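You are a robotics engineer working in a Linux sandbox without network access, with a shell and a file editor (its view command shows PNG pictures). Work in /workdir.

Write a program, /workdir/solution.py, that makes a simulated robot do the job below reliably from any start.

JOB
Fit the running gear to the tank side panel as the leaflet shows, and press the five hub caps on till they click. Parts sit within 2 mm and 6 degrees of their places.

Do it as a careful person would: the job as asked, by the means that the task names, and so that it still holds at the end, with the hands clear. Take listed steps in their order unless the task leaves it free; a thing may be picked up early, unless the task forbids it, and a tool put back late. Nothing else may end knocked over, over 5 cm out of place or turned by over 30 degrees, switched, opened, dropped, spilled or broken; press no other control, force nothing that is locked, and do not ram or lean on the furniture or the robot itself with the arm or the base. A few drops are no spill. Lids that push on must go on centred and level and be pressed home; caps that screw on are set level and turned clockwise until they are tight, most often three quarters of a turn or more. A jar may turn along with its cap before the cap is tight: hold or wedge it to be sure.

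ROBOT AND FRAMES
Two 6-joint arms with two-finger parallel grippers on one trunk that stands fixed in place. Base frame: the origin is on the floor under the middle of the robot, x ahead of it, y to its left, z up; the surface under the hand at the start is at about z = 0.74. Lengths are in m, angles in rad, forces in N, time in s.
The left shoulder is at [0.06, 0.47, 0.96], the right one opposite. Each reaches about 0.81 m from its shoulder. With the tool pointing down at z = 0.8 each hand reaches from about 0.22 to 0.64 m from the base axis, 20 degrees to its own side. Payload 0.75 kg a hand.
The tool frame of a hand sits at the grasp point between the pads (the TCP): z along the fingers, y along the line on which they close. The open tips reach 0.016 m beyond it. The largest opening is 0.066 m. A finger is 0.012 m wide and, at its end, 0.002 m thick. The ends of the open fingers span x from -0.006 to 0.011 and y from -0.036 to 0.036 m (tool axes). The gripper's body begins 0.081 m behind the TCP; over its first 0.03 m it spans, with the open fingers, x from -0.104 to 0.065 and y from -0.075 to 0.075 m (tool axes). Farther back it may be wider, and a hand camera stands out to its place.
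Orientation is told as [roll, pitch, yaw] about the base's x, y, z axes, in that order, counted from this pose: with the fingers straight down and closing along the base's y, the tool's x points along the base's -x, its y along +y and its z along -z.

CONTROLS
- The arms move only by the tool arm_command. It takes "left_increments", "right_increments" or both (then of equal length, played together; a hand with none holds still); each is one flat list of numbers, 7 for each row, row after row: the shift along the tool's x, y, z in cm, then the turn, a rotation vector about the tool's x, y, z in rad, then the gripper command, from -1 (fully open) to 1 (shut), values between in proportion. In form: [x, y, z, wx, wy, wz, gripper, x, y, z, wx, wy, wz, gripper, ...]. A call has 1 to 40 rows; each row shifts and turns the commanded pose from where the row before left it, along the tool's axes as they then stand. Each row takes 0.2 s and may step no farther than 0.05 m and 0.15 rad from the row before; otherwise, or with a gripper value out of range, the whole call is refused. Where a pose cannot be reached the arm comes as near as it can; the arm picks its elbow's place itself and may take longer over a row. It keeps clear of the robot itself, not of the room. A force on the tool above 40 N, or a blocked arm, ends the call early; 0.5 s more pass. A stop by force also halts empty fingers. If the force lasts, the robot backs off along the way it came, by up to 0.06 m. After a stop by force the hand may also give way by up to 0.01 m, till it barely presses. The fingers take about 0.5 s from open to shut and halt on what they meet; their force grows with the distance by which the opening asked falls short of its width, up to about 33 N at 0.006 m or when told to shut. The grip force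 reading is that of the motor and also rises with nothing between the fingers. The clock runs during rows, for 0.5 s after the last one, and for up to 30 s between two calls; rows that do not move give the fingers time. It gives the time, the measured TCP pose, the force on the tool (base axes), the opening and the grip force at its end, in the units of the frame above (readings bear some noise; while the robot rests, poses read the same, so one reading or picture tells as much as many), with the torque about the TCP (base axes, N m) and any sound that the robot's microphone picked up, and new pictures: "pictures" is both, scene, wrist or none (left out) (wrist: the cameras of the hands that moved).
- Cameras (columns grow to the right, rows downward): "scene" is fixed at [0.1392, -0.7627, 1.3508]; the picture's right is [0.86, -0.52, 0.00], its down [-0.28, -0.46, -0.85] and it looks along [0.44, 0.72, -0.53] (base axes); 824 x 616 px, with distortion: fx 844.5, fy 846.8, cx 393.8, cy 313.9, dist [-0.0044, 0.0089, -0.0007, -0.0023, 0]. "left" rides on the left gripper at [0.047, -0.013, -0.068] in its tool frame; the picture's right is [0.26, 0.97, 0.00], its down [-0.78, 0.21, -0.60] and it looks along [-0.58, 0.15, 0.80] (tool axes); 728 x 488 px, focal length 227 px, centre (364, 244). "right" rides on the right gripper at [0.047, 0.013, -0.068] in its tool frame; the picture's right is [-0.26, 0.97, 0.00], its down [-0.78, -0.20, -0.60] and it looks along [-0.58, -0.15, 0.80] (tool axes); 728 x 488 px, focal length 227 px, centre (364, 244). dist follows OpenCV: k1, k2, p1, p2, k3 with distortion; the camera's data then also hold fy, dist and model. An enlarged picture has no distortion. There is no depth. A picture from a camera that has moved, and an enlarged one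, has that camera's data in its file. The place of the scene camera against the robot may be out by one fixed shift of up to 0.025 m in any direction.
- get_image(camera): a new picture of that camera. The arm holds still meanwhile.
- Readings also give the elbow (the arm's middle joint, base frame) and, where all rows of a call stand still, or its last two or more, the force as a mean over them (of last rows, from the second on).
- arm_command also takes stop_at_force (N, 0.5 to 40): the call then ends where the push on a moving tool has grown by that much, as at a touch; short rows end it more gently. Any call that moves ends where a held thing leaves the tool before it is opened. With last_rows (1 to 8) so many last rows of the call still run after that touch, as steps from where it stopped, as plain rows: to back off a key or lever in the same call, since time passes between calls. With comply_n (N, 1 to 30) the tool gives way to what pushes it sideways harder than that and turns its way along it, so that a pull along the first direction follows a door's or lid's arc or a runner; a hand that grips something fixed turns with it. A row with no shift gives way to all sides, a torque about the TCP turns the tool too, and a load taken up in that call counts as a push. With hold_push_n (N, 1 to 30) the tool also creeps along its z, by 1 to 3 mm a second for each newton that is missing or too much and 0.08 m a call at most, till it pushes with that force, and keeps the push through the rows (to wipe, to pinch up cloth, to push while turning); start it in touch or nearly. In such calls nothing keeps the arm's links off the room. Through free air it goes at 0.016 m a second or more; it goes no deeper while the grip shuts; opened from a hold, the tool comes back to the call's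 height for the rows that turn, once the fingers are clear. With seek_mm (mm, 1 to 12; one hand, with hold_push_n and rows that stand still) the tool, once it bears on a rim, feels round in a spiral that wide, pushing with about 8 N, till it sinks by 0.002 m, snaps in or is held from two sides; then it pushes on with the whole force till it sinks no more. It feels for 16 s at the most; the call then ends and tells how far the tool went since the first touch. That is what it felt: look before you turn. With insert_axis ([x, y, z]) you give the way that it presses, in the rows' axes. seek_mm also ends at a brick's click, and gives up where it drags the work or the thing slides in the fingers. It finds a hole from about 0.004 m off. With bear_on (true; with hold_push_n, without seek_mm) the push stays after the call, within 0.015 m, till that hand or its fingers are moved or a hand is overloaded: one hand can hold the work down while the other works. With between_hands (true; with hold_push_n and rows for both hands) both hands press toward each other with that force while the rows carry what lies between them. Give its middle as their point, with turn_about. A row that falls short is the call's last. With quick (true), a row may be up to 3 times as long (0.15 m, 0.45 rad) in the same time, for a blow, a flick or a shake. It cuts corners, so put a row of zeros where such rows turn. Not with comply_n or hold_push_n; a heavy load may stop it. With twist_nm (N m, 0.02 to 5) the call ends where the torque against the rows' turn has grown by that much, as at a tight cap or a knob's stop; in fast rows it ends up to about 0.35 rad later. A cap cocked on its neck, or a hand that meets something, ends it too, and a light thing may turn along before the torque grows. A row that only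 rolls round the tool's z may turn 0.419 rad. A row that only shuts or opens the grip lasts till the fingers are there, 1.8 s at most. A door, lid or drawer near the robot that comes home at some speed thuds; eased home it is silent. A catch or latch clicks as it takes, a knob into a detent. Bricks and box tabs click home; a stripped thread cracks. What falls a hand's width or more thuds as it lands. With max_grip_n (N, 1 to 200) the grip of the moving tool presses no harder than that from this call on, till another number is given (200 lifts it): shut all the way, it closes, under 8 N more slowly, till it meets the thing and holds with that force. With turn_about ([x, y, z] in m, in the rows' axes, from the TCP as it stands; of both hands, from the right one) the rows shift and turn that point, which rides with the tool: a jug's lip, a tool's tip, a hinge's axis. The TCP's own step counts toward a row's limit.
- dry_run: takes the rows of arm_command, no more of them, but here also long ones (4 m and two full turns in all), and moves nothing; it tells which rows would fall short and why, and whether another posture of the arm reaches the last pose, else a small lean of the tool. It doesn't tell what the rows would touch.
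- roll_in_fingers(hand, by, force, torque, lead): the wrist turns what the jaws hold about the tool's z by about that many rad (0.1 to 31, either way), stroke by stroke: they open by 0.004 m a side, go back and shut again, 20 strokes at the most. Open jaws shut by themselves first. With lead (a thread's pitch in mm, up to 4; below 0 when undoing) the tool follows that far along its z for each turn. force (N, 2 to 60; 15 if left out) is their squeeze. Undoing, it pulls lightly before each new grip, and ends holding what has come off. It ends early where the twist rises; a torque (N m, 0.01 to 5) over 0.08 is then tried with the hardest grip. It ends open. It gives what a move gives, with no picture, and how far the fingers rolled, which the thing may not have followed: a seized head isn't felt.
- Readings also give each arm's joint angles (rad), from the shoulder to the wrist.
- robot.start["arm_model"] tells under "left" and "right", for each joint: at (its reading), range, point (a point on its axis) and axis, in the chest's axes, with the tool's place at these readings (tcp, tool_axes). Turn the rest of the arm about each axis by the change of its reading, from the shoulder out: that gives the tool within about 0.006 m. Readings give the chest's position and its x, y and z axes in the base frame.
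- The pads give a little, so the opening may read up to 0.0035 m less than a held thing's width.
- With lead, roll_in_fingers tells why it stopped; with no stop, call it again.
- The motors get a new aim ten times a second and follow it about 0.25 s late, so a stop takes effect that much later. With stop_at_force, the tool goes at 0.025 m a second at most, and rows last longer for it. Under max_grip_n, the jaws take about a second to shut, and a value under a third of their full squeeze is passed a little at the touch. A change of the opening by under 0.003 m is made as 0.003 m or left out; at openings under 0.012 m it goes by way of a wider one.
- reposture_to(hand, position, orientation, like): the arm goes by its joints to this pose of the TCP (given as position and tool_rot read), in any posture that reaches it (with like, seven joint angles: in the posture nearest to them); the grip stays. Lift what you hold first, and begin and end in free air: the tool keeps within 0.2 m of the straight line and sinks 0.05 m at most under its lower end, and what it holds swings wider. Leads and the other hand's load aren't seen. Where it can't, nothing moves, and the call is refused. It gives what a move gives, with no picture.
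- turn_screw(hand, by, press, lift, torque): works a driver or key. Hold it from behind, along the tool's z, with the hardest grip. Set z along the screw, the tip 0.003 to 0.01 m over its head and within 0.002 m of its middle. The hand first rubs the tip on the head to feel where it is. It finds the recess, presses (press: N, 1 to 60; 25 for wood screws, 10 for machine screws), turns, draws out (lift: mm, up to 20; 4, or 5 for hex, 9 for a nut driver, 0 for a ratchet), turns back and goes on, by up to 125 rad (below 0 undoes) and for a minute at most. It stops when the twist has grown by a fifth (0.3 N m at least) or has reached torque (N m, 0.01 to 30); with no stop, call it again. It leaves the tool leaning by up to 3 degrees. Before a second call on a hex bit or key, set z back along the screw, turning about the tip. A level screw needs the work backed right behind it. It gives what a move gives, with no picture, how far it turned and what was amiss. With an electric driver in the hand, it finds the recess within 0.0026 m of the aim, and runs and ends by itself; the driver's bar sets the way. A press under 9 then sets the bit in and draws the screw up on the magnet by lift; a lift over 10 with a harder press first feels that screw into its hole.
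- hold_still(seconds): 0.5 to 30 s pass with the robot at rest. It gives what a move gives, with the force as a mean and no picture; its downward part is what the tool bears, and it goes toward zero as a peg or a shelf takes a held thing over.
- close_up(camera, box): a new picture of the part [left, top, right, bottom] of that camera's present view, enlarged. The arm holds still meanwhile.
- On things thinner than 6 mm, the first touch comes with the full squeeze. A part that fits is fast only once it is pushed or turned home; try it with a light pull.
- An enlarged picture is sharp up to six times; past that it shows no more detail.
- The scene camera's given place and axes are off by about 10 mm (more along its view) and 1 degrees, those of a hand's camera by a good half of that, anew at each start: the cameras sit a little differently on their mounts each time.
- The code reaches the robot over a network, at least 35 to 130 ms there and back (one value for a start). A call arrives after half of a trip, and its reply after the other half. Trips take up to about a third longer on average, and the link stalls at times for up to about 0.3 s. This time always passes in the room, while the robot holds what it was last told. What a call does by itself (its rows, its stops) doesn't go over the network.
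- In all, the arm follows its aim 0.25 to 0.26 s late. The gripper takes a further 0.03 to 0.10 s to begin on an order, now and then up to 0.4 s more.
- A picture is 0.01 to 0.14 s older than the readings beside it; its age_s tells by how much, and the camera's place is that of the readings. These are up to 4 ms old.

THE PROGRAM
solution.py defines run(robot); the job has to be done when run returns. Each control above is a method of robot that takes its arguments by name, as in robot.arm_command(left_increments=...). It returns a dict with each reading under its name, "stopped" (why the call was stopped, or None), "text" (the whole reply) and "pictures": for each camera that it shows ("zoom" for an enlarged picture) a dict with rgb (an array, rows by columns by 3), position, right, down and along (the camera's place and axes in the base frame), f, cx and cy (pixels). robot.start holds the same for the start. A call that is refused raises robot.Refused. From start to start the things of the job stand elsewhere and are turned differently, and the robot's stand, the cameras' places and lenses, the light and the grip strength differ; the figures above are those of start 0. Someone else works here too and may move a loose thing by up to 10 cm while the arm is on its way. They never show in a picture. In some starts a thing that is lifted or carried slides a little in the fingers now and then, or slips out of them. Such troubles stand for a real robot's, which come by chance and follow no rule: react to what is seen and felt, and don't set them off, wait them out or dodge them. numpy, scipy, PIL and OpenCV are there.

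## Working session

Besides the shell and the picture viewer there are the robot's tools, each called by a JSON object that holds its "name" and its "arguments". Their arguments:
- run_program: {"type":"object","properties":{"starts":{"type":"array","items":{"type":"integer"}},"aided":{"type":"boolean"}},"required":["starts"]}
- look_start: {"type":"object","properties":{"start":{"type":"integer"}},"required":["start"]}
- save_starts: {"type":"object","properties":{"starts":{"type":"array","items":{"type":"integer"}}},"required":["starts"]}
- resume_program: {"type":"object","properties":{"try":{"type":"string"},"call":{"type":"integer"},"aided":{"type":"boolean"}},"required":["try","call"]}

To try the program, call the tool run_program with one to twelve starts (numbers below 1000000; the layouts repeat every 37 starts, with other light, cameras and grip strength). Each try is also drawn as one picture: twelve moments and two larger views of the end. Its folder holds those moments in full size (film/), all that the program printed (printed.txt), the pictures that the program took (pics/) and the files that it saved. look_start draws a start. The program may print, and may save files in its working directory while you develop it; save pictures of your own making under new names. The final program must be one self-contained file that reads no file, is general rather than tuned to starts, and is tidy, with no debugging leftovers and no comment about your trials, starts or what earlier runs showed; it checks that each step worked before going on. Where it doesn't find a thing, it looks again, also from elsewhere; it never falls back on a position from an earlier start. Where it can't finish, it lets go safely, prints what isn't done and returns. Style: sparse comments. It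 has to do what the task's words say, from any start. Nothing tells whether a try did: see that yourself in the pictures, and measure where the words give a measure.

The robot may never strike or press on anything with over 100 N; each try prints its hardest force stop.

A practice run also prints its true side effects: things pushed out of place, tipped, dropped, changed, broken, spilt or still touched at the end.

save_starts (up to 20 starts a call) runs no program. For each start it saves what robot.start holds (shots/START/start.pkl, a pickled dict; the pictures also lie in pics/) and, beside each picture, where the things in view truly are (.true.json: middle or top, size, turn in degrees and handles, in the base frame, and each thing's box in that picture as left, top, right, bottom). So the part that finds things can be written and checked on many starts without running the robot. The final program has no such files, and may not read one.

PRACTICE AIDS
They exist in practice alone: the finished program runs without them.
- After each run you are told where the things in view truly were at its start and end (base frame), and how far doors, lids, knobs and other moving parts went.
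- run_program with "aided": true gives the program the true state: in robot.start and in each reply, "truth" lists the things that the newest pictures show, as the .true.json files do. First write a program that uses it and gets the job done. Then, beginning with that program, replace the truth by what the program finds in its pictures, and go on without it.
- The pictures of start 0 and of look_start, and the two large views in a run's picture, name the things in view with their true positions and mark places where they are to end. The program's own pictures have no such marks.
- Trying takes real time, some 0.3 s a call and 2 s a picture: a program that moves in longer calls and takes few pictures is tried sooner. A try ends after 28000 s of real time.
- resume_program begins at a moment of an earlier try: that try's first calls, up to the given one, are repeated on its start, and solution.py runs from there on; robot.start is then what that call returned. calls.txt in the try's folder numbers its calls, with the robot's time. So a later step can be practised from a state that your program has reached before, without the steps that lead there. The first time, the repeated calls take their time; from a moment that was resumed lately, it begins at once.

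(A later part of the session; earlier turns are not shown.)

```bash
cd /workdir/dev; cat src/e_arm.py src/f_bench.py
```

```text
# ---------------------------------------------------------------- arms

class Arm:
    """One arm with its camera. It learns its own errors from every picture that the grid has fixed."""
    PLAY = np.array([1.5, 0, 0, 0, 1.0, 0]) * 1e-3
    DRAG = np.array([0, 30, 25, 0, 0, 0]) * 1e-3
    STILL = np.array([0.5, 1.0, 2.0, 2.0, 2.0, 2.0]) * 1e-3
    # base shift, joint offsets, joint sag, camera shift, camera turn
    DOUBT = np.r_[0.3, 0.3, 0.002, [0.03] * 6, [0.02] * 6, 0.005, 0.005, 0.008, [0.008] * 3]
    NOISE = np.repeat([0.8 * MM, 0.003], 3)

    def __init__(self, robot, name):
        start = robot.start
        self.robot, self.name = robot, name
        self.chain = Chain(start['arm_model'][name], np.array(start['chest position']))
        self.side = np.sign(self.chain.shoulder[1])
        self.sounds = ''
        self.note(start)
        picture = start['pictures'][name]
        camera = pose(orthonormal([picture['right'], picture['down'], picture['along']]), picture['position'])
        self.mount = self.nominal = np.linalg.inv(self.chain.tool(self.reading)) @ camera
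        self.expected = np.r_[0, 0, -TABLE_HEIGHT - BOARD_THICKNESS, np.zeros(18)]
        self.errors, self.spread = self.expected.copy(), np.diag(self.DOUBT ** 2)
        self.fixes, self.failures = [], []
        self.command, self.goal = self.reading.copy(), self.reading.copy()
        self.way, self.bias, self.residual, self.trust = np.zeros(6), np.zeros(6), np.zeros(6), 0.0
        self.opening, self.held = OPENING, None
        self.synced = False

    def note(self, reply):
        self.reply = reply
        self.sounds += str(reply.get('heard', ''))
        self.reading = self.chain.from_readings(reply[self.name + '_joint angles'])
        self.width = reply[self.name + '_width']

    def predict(self, q, errors=None):
        e = self.errors if errors is None else errors
        return pose(p=e[:3]) @ self.chain.tool(q + e[3:9] + e[9:15] * self.chain.load(q))

    def solve(self, T):
        e = self.errors
        bare = self.chain.solve(pose(p=-e[:3]) @ T) - e[3:9]
        return bare - e[9:15] * self.chain.load(bare - e[9:15] * self.chain.load(bare))

    def mounting(self, errors):
        return self.nominal @ pose(expm(errors[18:]), errors[15:18])

    def sensitivity(self, q):
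        cameras = [self.predict(q, e) @ self.mounting(e) for e in self.errors + np.r_[np.zeros((1, 21)), 1e-5 * np.eye(21)]]
        return cameras[0], np.stack([difference(cameras[0], T) / 1e-5 for T in cameras[1:]], -1)

    def calibrate(self):
        q, cameras = (np.array(column) for column in zip(*self.fixes))
        for _ in range(2):
            T, J = self.sensitivity(q)
            error = difference(T, cameras) / self.NOISE
            weight = 1 / (1 + norm(error) / 8)
            J = (J / self.NOISE[:, None] * weight[:, None, None]).reshape(-1, 21)
            self.spread = np.linalg.inv(J.T @ J + np.diag(self.DOUBT ** -2))
            self.errors = self.errors + self.spread @ (J.T @ (error * weight[:, None]).ravel()
                                                       + (self.expected - self.errors) / self.DOUBT ** 2)
        self.mount = self.mounting(self.errors)

    def move_origin(self, by):
        self.errors[:3] -= by
        self.expected[:3] -= by
        self.fixes = [(q, shifted(camera, -by)) for q, camera in self.fixes]

    @property
    def clicked(self):
        """Whether a cap has been heard to snap on, and not to pop off again."""
        return self.sounds.rfind('snap') > self.sounds.rfind('pop')

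    @property
    def joints(self):
        return self.reading + self.residual

    @property
    def tool(self):
        return self.predict(self.joints)

    @property
    def shoulder(self):
        return self.chain.shoulder + self.errors[:3]

    @property
    def load(self):
        """The held part, in the tool's frame."""
        return self.held.moved(self.mount)

    def outward(self, place, lean=0.0, azimuth=0.0):
        """A tool pose that faces away from the shoulder. The place is in the robot's frame, as for the left arm."""
        place = np.multiply(place, (1, self.side, 1))
        x, y, _ = place - self.chain.shoulder
        return shifted(leaning(np.arctan2(y, x) + azimuth * self.side, lean), place + self.errors[:3])

    def mask(self, view):
        if not self.held:
            tool = view.T @ np.linalg.inv(self.mount)
            for side in (1, -1):
                hide(view, apply(tool, finger_points(self.width, side, np.linspace(-0.081, TIP, 20))), 2.5 * MM)
        return view

    def look(self, free=True):
        """Takes a picture and learns from it where the hand is. A hand that bears on something teaches nothing."""
        picture = self.robot.get_image(camera=self.name)['pictures'][self.name]
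        expected, J = self.sensitivity(self.reading)
        doubt = min(4 * MM + 3 * np.sqrt(np.trace(J[:3] @ self.spread @ J[:3].T)), 0.05)
        if norm(difference(expected, self.tool @ self.mount)[:3]) > doubt:
            self.residual = np.zeros(6)
        view = View(picture, self.tool @ self.mount)
        guess = view.T  #D
        localise(view, doubt)
        LOG.append(('doubt', doubt, expected))  #D
        LOG.append(('look', self.name, self.reading.copy(), guess, view.T, view.fixed, self.width, self.robot.count))  #D
        if view.fixed:
            if free and all(np.abs(q - self.reading).max() > 0.1 for q, _ in self.fixes):
                self.fixes.append((self.reading, view.T))
                self.calibrate()
            self.residual = self.solve(view.T @ np.linalg.inv(self.mount)) - self.reading
        return self.mask(view)

    def close_up(self, view, point, radius):
        """An enlarged picture round a point, taken from where the view was taken."""
        half = np.clip(radius * view.f / view.depth(point) / view.size[1], 1 / 12, 1 / 2) * view.size
        corner = np.clip(view.pixels(point) - half, 0, view.size - 2 * half)
        box = [int(v) for v in np.r_[corner, corner + 2 * half]]
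        zoom = View(self.robot.close_up(camera=self.name, box=box)['pictures']['zoom'], view.T, view.white)
        zoom.fixed = view.fixed
        LOG.append(('zoom', self.name, view.T, view.fixed, self.width, self.robot.count))  #D
        return self.mask(zoom)

    def sync(self):
        """Tells the motors a pose outright, so that the steps that follow start from a known one."""
        T = self.chain.tool(self.reading)
        orientation = Rotation.from_matrix(T[:3, :3] @ np.diag([-1.0, 1, -1])).as_euler('xyz')
        command = self.reading
        try:
            self.note(self.robot.reposture_to(hand=self.name, position=T[:3, 3].tolist(), orientation=orientation.tolist(),
                                              like=list(self.reply[self.name + '_joint angles'])))
        except self.robot.Refused:
            return
        LOG.append(('sync', self.name, command, self.reading.copy(), self.reply['text']))  #D
        self.restart(command, True)

    def restart(self, command, synced):
        self.command, self.goal, self.synced = command, self.joints, synced
        self.way, self.bias, self.trust = np.zeros(6), np.zeros(6), 0.0

    def send(self, commands, stride=0.04, rest=1, **options):
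        """Plays joint commands as rows; tells whether all of them ran."""
        poses = [self.chain.tool(self.command)]
        for a, b in zip([self.command] + commands, commands):
            probe = self.chain.tool(np.linspace(a, b, 9))
            steps = difference(probe[:-1], probe[1:])
            count = 8 * max(norm(steps[:, :3]).max() / stride, norm(steps[:, 3:]).max() / 0.12, np.abs(b - a).max() / 1.6)
            poses += list(self.chain.tool(np.linspace(a, b, int(count) + 2)[1:]))
        poses += poses[-1:] * rest
        grip = float(np.clip(1 - 2 * self.opening / OPENING, -1, 1))
        steps = np.linalg.inv(poses[:-1]) @ np.array(poses[1:])
        rows = np.c_[100 * steps[:, :3, 3], logm(steps[:, :3, :3]), np.full(len(steps), grip)]
        for first in range(0, len(rows), 40):
            self.note(self.robot.arm_command(**{self.name + '_increments': rows[first:first + 40].ravel().tolist()}, **options))
            if self.reply.get('heard'): say('  heard', self.reply['heard'], '#', self.robot.count)  #D
            if self.reply['stopped'] or 'out of reach' in self.reply['text']:
                say('STOPPED', self.name, self.reply['stopped'], [l for l in self.reply['text'].split('\n') if 'out of reach' in l], '#', self.robot.count)  #D
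                self.restart(self.reading, False)
                return False
        self.command = ([self.command] + commands)[-1]
        return True

    def follow(self, path, trust=1.0, **options):
        """Moves through joint targets. Each command leads its joint by the play, so that the joint does not trail.

        The trust tells how much of the error that is left afterwards is made up for in the next move.
        """
        error = self.trust * (self.joints - self.goal)
        self.bias, self.goal, self.trust = np.clip(self.bias - error, -0.04, 0.04), self.goal + error, trust
        commands = []
        for q in path:
            moving = np.abs(q - self.goal) > self.STILL
            way = np.where(moving, np.sign(q - self.goal), self.way)
            if np.abs(q - self.goal).max() > 0.02 and np.any(way != self.way):
                commands.append(self.goal + self.lead(self.goal, way))
            self.goal, self.way = q, way
            commands.append(q + self.lead(q, way))
        was = self.reading  #D
        done = self.send(commands, **options)
        LOG.append(('move', self.name, was, self.command.copy(), self.way.copy(), self.reading.copy(), self.goal.copy(), self.chain.load(self.goal), done))  #D
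        return done

    def line(self, goal, trust=0.5, **options):
        start = self.predict(self.goal)
        step = difference(start, goal)
        shares = np.linspace(0, 1, int(norm(step[:3]) / 0.02) + 2)[1:, None]
        return self.follow(list(self.solve(pose(expm(shares * step[3:]) @ start[:3, :3], start[:3, 3] + shares * step[:3]))),
                           trust, **options)

    def grip(self, opening):
        self.opening = min(opening, OPENING)
        self.send([], rest=3)

    def lead(self, q, way):
        load = self.chain.load(q)
        return self.bias + way * self.PLAY + np.where(way * load < 0, way * self.DRAG * np.abs(load), 0)


# ---------------------------------------------------------------- the bench, and planning on it

PITCH_STEP = np.radians(4.5)
PITCHES = np.arange(80) * PITCH_STEP
LEANS = np.arange(-12, 13) * PITCH_STEP
AZIMUTHS = np.radians(np.arange(0, 360, 10.0))
STANCES = leaning(AZIMUTHS[:, None], LEANS)
LEAFLET_SLOPE = np.radians(20)
TRUNK_EDGE = np.array([0.09, 0, -0.12])  # the slab that the arms stand on, from a shoulder
HOVER = 0.05
CARRY_HEIGHT = 0.058


def strain(q, stretch=0.38, leeway=0.0):
    """How awkward a posture is; infinite where the arm cannot be trusted to hold it."""
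    waist, lift, elbow, roll, pitch, spin = np.moveaxis(np.abs(q), -1, 0)
    able = (elbow > stretch) & (lift < 1.4 + leeway) & (pitch > 0.3 - 4 * leeway)
    able &= np.max([elbow - 2.5, waist - 1.6, roll - 1.9, pitch - 2.05, spin - 2.9], 0) < 4 * leeway
    cost = 0.3 * roll + 0.35 * spin + np.maximum([2.5 * (0.8 - elbow), 2.5 * (0.6 - pitch), pitch - 1.7, 20 * (lift - 1.33)], 0).sum(0)
    return np.where(able, cost, np.inf)


def grasps(part, shallow=0.0, ahead=0.0, twist=0.0):
    """Tool poses that would grip a part, by azimuth and lean, and the way up from them."""
    kind = part.kind
    if abs(part.axis[2]) < 0.64:
        up = unit(UP - part.axis * part.axis[2])
        frame, depth = np.c_[part.axis, np.cross(up, part.axis), up], 5.5 * MM
    else:
        up = part.axis * np.sign(part.axis[2])
        frame, depth = swing(UP, up), kind.height / 2 - (3.5 if kind.height > 0.015 else 2.3) * MM
    tips = np.c_[np.interp(LEANS, (-0.5, 0, 0.5), (-2, 3, 6)) * MM, 0 * LEANS, TIP + 0 * LEANS]
    tips += ahead * np.sin(LEANS)[:, None] * np.c_[np.cos(LEANS), 0 * LEANS, -np.sin(LEANS)]
    return pose(frame, part.middle - (depth - shallow) * up) @ turn(2, twist) @ STANCES @ pose(p=-tips), up


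def pitch_of(axis):
    """How far the fingers lean against a part's axis, which is given in the tool's frame."""
    return np.arctan2(-axis[..., 0], -axis[..., 2])


def pitch_index(pitch):
    return np.rint(pitch / PITCH_STEP).astype(int) % len(PITCHES)


def opening_for(kind, slack=0.013):
    return min(2 * kind.radius + slack, OPENING)


class Bench:
    """What is known to stand on the table."""

    def __init__(self):
        self.leaflet = self.panel = None
        self.boxes = [(np.eye(4), np.r_[BOARD_HALF + 0.06, 0.045])]
        self.pins, self.seats, self.loose, self.mounted, self.taken = [], [], [], [], []

    def place_panel(self, frame):
        pins = [Part(kind, apply(frame, np.array([x, y, 0]) * MM)) for kind, x, y in PINS]
        seats = [Part(kind, pins[pin].foot + height * MM * UP) for kind, pin, height in STEPS]
        for known, new in zip(self.pins + self.seats, pins + seats):
            known.foot = new.foot
        self.panel, self.pins, self.seats = frame, self.pins or pins, self.seats or seats
        self.boxes = [(frame, np.array([0.034, 0.203, 0.005])), (frame @ pose(p=(-0.012, 0, 0)), np.array([0.016, 0.135, 0.009]))]

    def pin_under(self, seat):
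        return min(self.pins, key=lambda pin: norm((pin.foot - seat.foot)[:2]))

    def landmarks(self):
        """The pins, or the wheels that hide them."""
        return [max([pin] + [part for part in self.mounted if overlap(part, pin)], key=lambda part: part.kind.radius) for pin in self.pins]

    def mask_before(self, view, part):
        """Blanks out what stands between the camera and a part."""
        sight = norm((part.middle - view.eye)[:2])
        for thing in self.pins + self.loose + self.mounted:
            if not overlap(thing, part) and norm((thing.middle - view.eye)[:2]) < sight and thing.rim()[:, 2].max() > part.lowest + MM:
                hide(view, thing.rim(), 0.5 * MM)
        return view

    def mask_known(self, view, plate):
        """Blanks out what is known not to be a loose part."""
        frame, half = self.leaflet
        card = [(x, y, z) for x, z in ((0, -BOARD_THICKNESS), (0.095, 0.26)) for y in np.linspace(-half, half, 40)]
        hide(view, apply(frame, np.array(card)), MM)
        if plate:
            hide(view, apply(self.panel, np.array([(x, y, z) for x, y in PLATE for z in (0, 0.006)])), 0.5 * MM)
        for thing in self.pins + self.mounted:
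            hide(view, thing.rim(), 0.5 * MM)

    def from_things(self, points, skip):
        least, most = points.min(0) - 0.06, points.max(0) + 0.06
        gaps = [outside(*(np.abs(apply(np.linalg.inv(frame), points)) - half).T) for frame, half in self.boxes]
        gaps += [thing.distance(points) for thing in self.pins + self.loose + self.mounted
                 if thing is not skip and np.all((thing.middle > least) & (thing.middle < most))]
        return np.min(gaps, 0)

    def distance(self, points, skip=None):
        x, y, z = np.moveaxis(points, -1, 0)
        gap = np.minimum(z + BOARD_THICKNESS, outside(np.abs(x) - BOARD_HALF[0], np.abs(y) - BOARD_HALF[1], z))
        if self.leaflet:
            frame, half = self.leaflet
            behind, along, _ = np.moveaxis(apply(np.linalg.inv(frame), points), -1, 0)
            face = (z + BOARD_THICKNESS) * np.sin(LEAFLET_SLOPE) - behind * np.cos(LEAFLET_SLOPE)
            gap = np.minimum(gap, outside(face - 4 * MM, z - 0.27, np.abs(along) - half))
        low = z < 0.08
        if low.any():
            gap[low] = np.minimum(gap[low], self.from_things(points[low], skip))
        return gap

    def room(self, arm, tools, opening, skip=None, laden=False):
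        points, need = hand_points(opening, arm.mount[:3, 3])
        if laden:
            points = np.r_[points, arm.load.rim(), [arm.load.foot]]
            need = np.pad(need, (0, len(points) - len(need)))
        points = apply(tools, points)
        ahead, _, above = np.moveaxis(points - arm.shoulder - TRUNK_EDGE, -1, 0)
        return (np.minimum(self.distance(points, skip), outside(ahead, above) - 0.028) - need).min(-1)

    def rate(self, arm, tools, opening, skip=None, up=UP, extra=0.0):
        """Cost of each tool pose, which the hand is to reach in a straight line."""
        cost = extra + np.zeros(tools.shape[:-2])
        able = np.isfinite(cost)
        cost[able] += np.maximum(strain(arm.solve(tools[able])), strain(arm.solve(shifted(tools[able], HOVER * up)), 0.3))
        able = np.isfinite(cost)
        if able.any():
            room = np.minimum(*(self.room(arm, shifted(tools[able], height * up), opening, skip) for height in (0, 0.012)))
            cost[able] += np.where(room < -3 * MM, np.inf, 2.5 * np.exp(-np.maximum(room, -3 * MM) / (1.5 * MM)))
        for failed in arm.failures:
            turned = 3 - (tools[..., :3, :3] * failed[:3, :3]).sum((-1, -2))
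            cost += 4 * np.exp(-(norm(tools[..., :2, 3] - failed[:2, 3]) / 0.04) ** 2 - turned / 0.4 ** 2)
        return cost + 0.8 * angle_between(tools[..., :3, 2], -UP) ** 2

    def route(self, arm, goal):
        """Joint targets that lead to the goal, arched as far as is needed to stay clear."""
        t = np.linspace(0, 1, 13)[:, None]
        line = arm.goal + t * (goal - arm.goal)
        paths = [line + np.sin(np.pi * t) * np.array([0, -lift, fold, 0, 0, 0])
                 for lift, fold in ((0, 0), (0.03, 0.01), (0.06, 0.03), (0.15, 0.15), (0.3, 0.4), (0.5, 0.6))]
        rooms = np.array([self.room(arm, arm.predict(path), arm.width, laden=bool(arm.held)) for path in paths])
        wanted = min(0.02, rooms[0, 0], rooms[0, -1]) - 2 * MM
        return list(paths[np.argmax(np.minimum(rooms.min(1), wanted))][1:])

    def poke(self, arms, part, opening, skip):
        """The arm and tool pose that bring the lower edge of the fingertips on top of a part."""
        edges = np.c_[np.interp(LEANS, (-0.05, 0.05), FINGER[0, 1:3]), 0 * LEANS, TIP + 0 * LEANS]
        tools = (shifted(STANCES, part.top) @ pose(p=-edges)).reshape(-1, 4, 4)
        costs = np.array([self.rate(arm, tools, opening, skip) for arm in arms])
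        arm, tool = np.unravel_index(costs.argmin(), costs.shape)
        return (arms[arm], tools[tool]) if np.isfinite(costs.min()) else (None, None)

    def vantage(self, arms, point, distance, unlike=()):
        """The arm and tool pose that show a point just above the gap between the fingers, unlike in earlier views."""
        choices = []
        for arm in arms:
            camera = arm.mount[:3, 3]
            sight = camera + distance * unit(np.array([0.012, 0, TIP]) - camera)
            tools = shifted(STANCES, point).reshape(-1, 4, 4) @ pose(p=-sight)
            slant = tools[:, :3, :3] @ unit(camera - sight)
            cost = strain(arm.solve(tools)) + 2 * angle_between(slant, UP)
            for view in unlike:
                cost += 8 * np.maximum(0.55 - angle_between(slant, unit(view.eye - point)), 0)
            able = np.isfinite(cost)
            if able.any():
                cost[able] += np.where(self.room(arm, tools[able], OPENING) < 0.008, np.inf, 0)
            choices.append((cost.min(), arm, tools[cost.argmin()]))
        cost, arm, tool = min(choices, key=lambda choice: choice[0])
        return (arm, tool) if np.isfinite(cost) else (None, None)


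Grasp = collections.namedtuple('Grasp', 'cost arm tool up opening')


class Plan:
    """What it costs to get a part to its seat, for each hand and each pitch at which it may hold the part.

    A part that cannot go there at once is set down on the mat (upright, on its side or upside down) and taken anew.
    """
    RELAY = 2.5
    # penalty, share of the part's height by which the grip is shallower, reach beyond its middle, slack in the opening
    VARIANTS = (0, 0, 0, 0.016), (1.5, 0, 0.005, 0.009), (1.5, 0.2, 0, 0.016), (3, 0.2, 0.005, 0.009)

    def __init__(self, bench, arms, part, seat):
        self.bench, self.arms, self.part, self.seat, self.spots = bench, arms, part, seat, None
        self.slides = (0,) if part.kind is CAP else (0, 0.005, 0.01)
        self.direct = {arm: np.full(len(PITCHES), np.inf) for arm in arms}
        for arm in arms:
            self.direct[arm][pitch_index(LEANS)] = self.mounting(arm, grasps(seat)[0]).min((0, 1))
        self.onward, self.indirect, self.crosswise = dict(self.direct), {}, dict.fromkeys(arms, np.inf)

    def mounting(self, arm, tools):
        """Cost of bringing the part home in these tool poses, by how far it is left to slide down its pin."""
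        return np.array([1.5 * self.bench.rate(arm, shifted(tools, slide * UP), opening_for(self.part.kind), self.part) + 200 * slide
                         for slide in self.slides])

    def add_relays(self):
        if self.spots is not None:
            return
        kind = self.part.kind
        spots = np.array(list(itertools.product(np.arange(-0.105, 0.12, 0.05), np.arange(-0.33, 0.34, 0.06), (0,))))
        free = self.bench.from_things(spots + 0.005 * UP, self.part) - kind.radius
        for place in self.bench.taken:
            free = np.minimum(free, norm((spots - place)[:, :2]) - 0.05)
        self.spots, crowding = spots[free > 0.015], np.exp(-free[free > 0.015] / 0.03)
        self.table = {arm: np.array([self.bench.rate(arm, grasps(Part(kind, spot))[0], opening_for(kind), self.part) + cost
                                     for spot, cost in zip(self.spots, crowding)]) for arm in self.arms}
        axes = np.c_[-np.sin(PITCHES), 0 * PITCHES, -np.cos(PITCHES)]
        for _ in range(4):
            upright, ahead, inverted, behind = np.min([[(self.table[arm] + self.onward[arm][pitch_index(LEANS + k * np.pi / 2)]).min(2).T
                                                        for k in range(4)] for arm in self.arms], 0)
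            lying = np.minimum(ahead, np.roll(behind, len(AZIMUTHS) // 2, 0))
            self.resting = self.RELAY + np.array(np.broadcast_arrays(upright.min(0), lying, inverted.min(0)))
            for arm in self.arms:
                self.indirect[arm] = np.array([self.setting_down(arm, axis).min() for axis in axes])
                self.onward[arm] = np.minimum(self.direct[arm], self.indirect[arm])
                self.crosswise[arm] = self.setting_down(arm, np.array([0, 1.0, 0])).min()

    def insist_on_relay(self):
        self.add_relays()
        self.onward = self.indirect

    def setting_down(self, arm, axis):
        """Cost by spot and stance for a part held with this axis, which may still have to fall into its rest."""
        x, y, z = np.moveaxis(STANCES[..., :3, :3] @ axis, -1, 0)
        tilt = np.arccos(np.clip(z, -1, 1))
        rest, heading = np.rint(tilt / (np.pi / 2)).astype(int), np.rint(np.arctan2(y, x) / AZIMUTHS[1]).astype(int)
        fall = (tilt - rest * np.pi / 2) / np.radians(np.where((rest == 0) & (self.part.kind is CAP), 32, 13))
        later = np.moveaxis(self.resting[rest, heading], -1, 0)
        return self.table[arm] + np.minimum(later, 100) + 3 * fall ** 2 + 100 * (np.abs(fall) > 1)

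    def grasp(self):
        kind, best = self.part.kind, Grasp(np.inf, None, None, None, None)
        for twist, (penalty, shallow, ahead, slack) in itertools.product((0, 0.06, -0.06), self.VARIANTS):
            if twist and best.cost < 9:
                break
            tools, up = grasps(self.part, shallow * kind.height, ahead, twist)
            tools = tools.reshape(-1, 4, 4)
            axis = self.part.axis @ tools[:, :3, :3]
            skew = np.abs(axis[:, 1])
            for arm in self.arms:
                onward = np.where(skew < 0.2, self.onward[arm][pitch_index(pitch_of(axis))], self.crosswise[arm] + 2)
                onward += 8 * skew * np.sqrt(np.maximum(1 - skew ** 2, 0)) + penalty
                opening = opening_for(kind, slack + (3 * MM if abs(self.part.axis[2]) < 0.64 and slack < 0.01 else 0))
                cost = self.bench.rate(arm, tools, opening, self.part, up, np.where(onward < best.cost - 1, onward, np.inf))
                if cost.min() < best.cost:
                    best = Grasp(cost.min(), arm, tools[cost.argmin()], up, opening)
        if self.spots is None and not best.cost < min(cost.min() for cost in self.direct.values()) + self.RELAY + 4:
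            self.add_relays()
            return self.grasp()
        return best

    def mount(self, arm):
        """The cost of mounting the held part at once, the tool pose that seats it, and how far it is left to slide."""
        load = arm.load
        tools = pose(p=self.seat.foot) @ turn(2, np.radians(np.arange(0, 360, 5.0))) @ pose(swing(load.axis, UP)) @ pose(p=-load.foot)
        cost = self.mounting(arm, tools)
        slide, azimuth = np.unravel_index(cost.argmin(), cost.shape)
        return cost.min() if abs(load.axis[1]) < 0.2 else np.inf, tools[azimuth], self.slides[slide]

    def relay(self, arm):
        """The cost of going by way of the mat, and the tool pose that sets the held part down there."""
        self.add_relays()
        cost = self.setting_down(arm, arm.load.axis)
        spot, azimuth, lean = np.unravel_index(cost.argmin(), cost.shape)
        stance = STANCES[azimuth, lean]
        part = arm.load.moved(stance)
        tips = apply(stance, finger_points(arm.width, 1, np.array([TIP])))[:, 2].min()
        return cost.min(), shifted(stance, self.spots[spot] - np.r_[part.middle[:2], min(part.lowest, tips - 0.5 * MM)])
```

```bash
cd /workdir/dev; cat src/g_hands.py
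```

```text
# ---------------------------------------------------------------- handling parts

PATIENCE = 5000
PATIENCE = 2000  #D


class Hands:
    """Both arms; one works while the other waits aside."""
    # joint stiffness, N m per rad
    STIFFNESS = np.array([43.0, 260, 300, 20, 80, 10])
    CREEP = 3 * MM

    def __init__(self, robot, bench):
        self.bench = bench
        self.arms = [Arm(robot, name) for name in ('left', 'right')]
        self.parked = set()
        self.deadline = robot.start['time_s'] + PATIENCE

    def park(self, arm):
        if arm not in self.parked:
            self.move(arm, arm.outward((0.26, 0.4, 1.02)))
            self.parked.add(arm)

    def move(self, arm, tool):
        self.parked.discard(arm)
        for _ in range(3):
            if not arm.synced:
                self.rise(arm)
                arm.sync()
            if arm.follow(self.bench.route(arm, arm.solve(tool)), trust=0.3):
                return
            self.check_grip(arm)
        self.fail(arm, tool, 'the arm cannot get there')

    def fail(self, arm, tool, why):
        arm.failures.append(tool)
        raise Setback(why)

    def travel(self, arm, tool):
        if arm.reply['time_s'] > self.deadline:
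            raise Defeat('it has taken too long')
        for other in self.arms:
            if other is not arm:
                self.park(other)
        self.move(arm, tool)

    def step(self, arm, tool, trust=0.5, **options):
        if not np.isfinite(strain(arm.solve(tool), 0.25, 0.015)):
            self.fail(arm, tool, 'the pose is out of reach')
        if not arm.line(tool, trust, **options):
            self.check_grip(arm)
            self.fail(arm, tool, 'the hand was stopped')

    def rise(self, arm, up=UP):
        """Draws the hand straight back till it and its load are above all that is on the bench."""
        tool = arm.predict(arm.goal)
        lowest = min(arm.load.moved(tool).lowest if arm.held else 1, apply(tool, TIP * UP)[2])
        if up[2] < 0.99:
            tool, lowest = shifted(tool, 0.015 * up), lowest + 0.015 * up[2]
            arm.line(tool)
        if lowest < CARRY_HEIGHT - 5 * MM:
            arm.line(shifted(tool, (CARRY_HEIGHT - lowest) * UP), trust=0.3)

    def look_at(self, point, distance, unlike=()):
        arm, tool = self.bench.vantage(self.arms, point, distance, unlike)
        if arm is None:
            return None, None
        self.travel(arm, tool)
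        return arm, arm.look()

    def measure(self, arm, view, part, doubt, rises=(0,)):
        """Fits a part anew in a close-up; gives None if too little of it is in sight."""
        zoom = arm.close_up(view, part.middle + rises[-1] / 2 * UP, part.kind.radius + 0.012 + rises[-1] / 3)
        self.bench.mask_before(zoom, part)
        weight, facing = (traced(zoom, part.kind, part.foot[None], part.axis[None])[2],
                          part.kind.outline(part.foot[None], part.axis[None], zoom.eye)[2])
        if weight.sum() < 0.45 * (part.kind.weights * facing).sum():
            return None
        found = fit([zoom], [part.raised(rise) for rise in rises], doubt)
        LOG.append(('load', arm.name, part.kind.name, found.part.foot, found.part.axis, found.share, arm.robot.count))  #D
        return found

    def check_grip(self, arm):
        if arm.held and arm.width < 0.6 * min(2 * arm.held.kind.radius, arm.held.kind.height):
            arm.held = None
            raise Setback('the part has left the fingers', arm.tool[:3, 3])

    def check_load(self, arm, free=True):
        """Looks where the held part is now, in the hand and over the bench."""
        self.check_grip(arm)
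        view, load = arm.look(free), arm.load
        zoom = arm.close_up(view, apply(view.T, arm.held.middle), load.kind.radius + 0.012)
        zoom.T = arm.mount
        found = fit([zoom], [load], doubt_of((1, 0.5, 1), (0.03, 0.02)), 0)
        if found.share < 0.6:
            say('  kept %.3f %.2f' % found[1:])  #D
            starts = [load.moved(pose(p=load.middle) @ turn(1, angle) @ pose(p=-load.middle)) for angle in (0, -0.3, 0.3)]
            slid = fit([zoom], starts, doubt_of((3, 0.6, 3), (0.2, 0.03 if abs(load.axis[1]) < 0.2 else 0.3)), 3)
            found = slid if slid.share > max(found.share + 0.1, 0.5) else found
        if found.share > 0.5:
            arm.held = found.part.moved(np.linalg.inv(arm.mount))
        part = arm.held.moved(view.T)
        say('  load', arm.load.middle * 1e3, np.degrees([pitch_of(arm.load.axis), arm.load.axis[1]]), 'share %.2f' % found.share, '' if view.fixed else 'UNFIXED', 'w %.1f' % (arm.width * 1e3), 'at', part.foot * 1e3, 'tilt %.1f' % np.degrees(part.tilt), '#', arm.robot.count)  #D
        LOG.append(('load', arm.name, part.kind.name, part.foot, part.axis, found.share, arm.robot.count))  #D
        return part

    def pick(self, part, grasp):
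        """Closes in on a part in steps, looking at each, and lifts it."""
        arm, tool, up = grasp.arm, grasp.tool, grasp.up
        say('pick', part.kind.name, part.middle * 1e3, part.axis, arm.name, 'cost %.1f' % grasp.cost, 'pitch %.0f' % np.degrees(pitch_of(part.axis @ tool[:3, :3])), 'skew %.2f' % (part.axis @ tool[:3, 1]), arm.solve(tool), '#', arm.robot.count)  #D
        self.bench.loose.remove(part)
        try:
            arm.opening = grasp.opening
            self.travel(arm, shifted(tool, 0.02 * up + 0.035 * UP))
            for height in (0.02, 0.008, 0):
                found = self.measure(arm, arm.look(), part, doubt_of(2, 0.02))
                if found: say('  seen', (found.part.middle - part.middle) * 1e3, 'share %.2f' % found.share, 'tool off', difference(tool, arm.tool)[:3] * 1e3, '#', arm.robot.count)  #D
                if found and found.share < (0.45 if height == 0.02 else 0.35):
                    raise Setback('the part is no longer there')
                if found and found.share > 0.5:
                    shift = (found.part.middle - part.middle) * (1, 1, 0)
                    tool, part = shifted(tool, shift), part.moved(pose(p=shift))
                self.step(arm, shifted(tool, height * up))
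            for _ in range(4):
                arm.look()
                off = difference(tool, arm.tool)[:3]
                say('  grip', off * 1e3)  #D
                if abs(off @ up) < 1.5 * MM and norm(off) < 2.5 * MM:
                    break
                if norm(off) > 5 * MM:
                    self.fail(arm, tool, 'something is in the way of the fingers')
                self.step(arm, tool)
        except Setback as setback:
            raise Setback(setback, part.middle)
        arm.trust = 0.0
        held = part.moved(np.linalg.inv(arm.tool))
        arm.grip(0)
        axis = held.axis if abs(held.axis[1]) > 0.5 else unit(held.axis * (1, 0, 1))
        arm.held = Part(part.kind, held.middle * (1, 0, 1) - axis * part.kind.height / 2, axis).moved(np.linalg.inv(arm.mount))
        self.check_grip(arm)
        self.rise(arm, up)
        self.check_load(arm)

    def release(self, arm):
        part = arm.held.moved(arm.tool @ arm.mount)
        arm.held = None
        arm.grip(opening_for(part.kind))
        self.rise(arm)
        return part

    def set_down(self, arm, tool):
        say('set down', arm.name, arm.load.moved(tool).middle * 1e3, arm.load.moved(tool).axis, arm.solve(tool), '#', arm.robot.count)  #D
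        self.travel(arm, shifted(tool, CARRY_HEIGHT * UP))
        for height in (0.012, 0.003, 0):
            self.check_load(arm)
            tips = apply(tool, finger_points(arm.width, 1, np.array([TIP])))[:, 2].min()
            goal = shifted(tool, (height - min(arm.load.moved(tool).lowest, tips)) * UP)
            if height == 0 and arm.tool[2, 3] > goal[2, 3] + 9 * MM:
                self.bench.taken.append(goal[:3, 3])
                raise Setback('something lies where the part was to be set down')
            self.step(arm, goal, 0.5 * (height > 0), stride=4 * self.CREEP)
        return self.release(arm)

    def aim(self, arm, tool, foot):
        """The tool pose, near the given one, that holds the load upright with its foot at a point."""
        R = swing(tool[:3, :3] @ arm.load.axis, UP) @ tool[:3, :3]
        return pose(R, foot - R @ arm.load.foot)

    def line_up(self, arm, tool, top):
        """Brings the held part down step by step till it hangs just over the top of a pin."""
        planned = arm.load
        self.travel(arm, self.aim(arm, tool, top + 0.022 * UP))
        for count, height in enumerate((10, 5, 2.5, 1.5) + (9, 5, 2.5, 1.5) * 3):
            part = self.check_load(arm)
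            if norm(arm.load.middle - planned.middle) > 3 * MM or angle_between(arm.load.axis, planned.axis) > 0.12:
                raise Setback('the part has slid in the fingers')
            off = part.foot - top
            say('  over', off * 1e3)  #D
            if off[2] < 6 * MM and norm(off[:2]) < (0.8 + 0.04 * count) * MM and part.tilt < 0.025:
                return
            self.step(arm, self.aim(arm, tool, top + height * MM * UP))
        raise Setback('the part does not come to rest over its pin')

    def thread(self, arm, tool, top, throat):
        """Lowers the held part through the throat of its pin, nudging it to the middle where it catches; gives how deep it got."""
        goal = top - (throat + 2.4 * MM) * UP
        for _ in range(5):
            self.step(arm, self.aim(arm, tool, goal), 0, stride=self.CREEP)
            off = self.check_load(arm, False).foot - top
            say('  in', off * 1e3)  #D
            if off[2] < -throat or norm(off[:2]) > 3.5 * MM:
                break
            goal = goal - np.r_[0.9 * off[:2], MM]
        return -off[2] if norm(off[:2]) < 3.5 * MM else 0

    def mount(self, arm, tool, seat, slide):
        """Threads the held part on its pin and lets go of it there; a cap is pressed first. Tells whether it clicked.

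        A part that is on its pin is never lifted again, for the light panel would come along.
        """
        pin = self.bench.pin_under(seat)
        mouth, throat = np.array((2.3, 3.1) if seat.kind is CAP else (4, 8.3) if pin.kind is AXLE else (2.4, 4.3)) * MM
        # on contact the arm gives way outward
        top = pin.top + 0.3 * MM * unit((arm.shoulder - pin.top) * (1, 1, 0))
        self.line_up(arm, tool, top)
        arm.sounds = ''
        depth = self.thread(arm, tool, top, throat)
        if depth < mouth:
            raise Snag('the part does not go on its pin')
        if seat.kind is CAP:
            self.press(arm, arm.load.foot, (14, 19))
        elif depth > throat:
            self.step(arm, self.aim(arm, tool, seat.foot + slide * UP), 0, stride=1.5 * self.CREEP)
        self.release(arm)
        return arm.clicked

    def press(self, arm, point, forces):
        """Lets the motors press through a point of the hand, harder each time till something clicks.

        The axles stand at the panel's very edge, so the push slants toward its middle lest it tip.
        """
        rest, way = arm.command, 0.2 * self.bench.panel[:3, 0] - UP
        push = arm.chain.torques(arm.reading, apply(arm.chain.tool(arm.reading), point), way) / self.STIFFNESS
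        for force in forces:
            say('  press', force, '#', arm.robot.count)  #D
            if not arm.send([rest + force * push] * 3 + [rest + 4 * push], stride=1.5 * self.CREEP) or arm.clicked:
                break

    def push_home(self, part, seat):
        """Presses a part down its pin with the fingertips: a cap on its dome, a wheel on both sides of the pin.

        Tells whether it clicked.
        """
        opening, forces = (0.0, (14, 20, 26)) if part.kind is CAP else (0.02, (6,))
        arm, tool = self.bench.poke(self.arms, part, opening, seat)
        say('push home', part.kind.name, (part.foot - seat.foot) * 1e3, arm and arm.solve(tool))  #D
        if arm is None:
            return False
        arm.opening = opening
        self.travel(arm, shifted(tool, 0.025 * UP))
        for height, trust in (0.01, 0.5), (0.004, 0.5), (0.002, 0.5), (-0.001, 0):
            arm.look()
            say('  poke', difference(tool, arm.tool)[:3] * 1e3, '#', arm.robot.count)  #D
            self.step(arm, shifted(tool, height * UP), trust, stride=self.CREEP)
        arm.sounds = ''
        self.press(arm, apply(np.linalg.inv(tool), part.top), forces)
        self.rise(arm)
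        arm.grip(0.04)
        return arm.clicked
```

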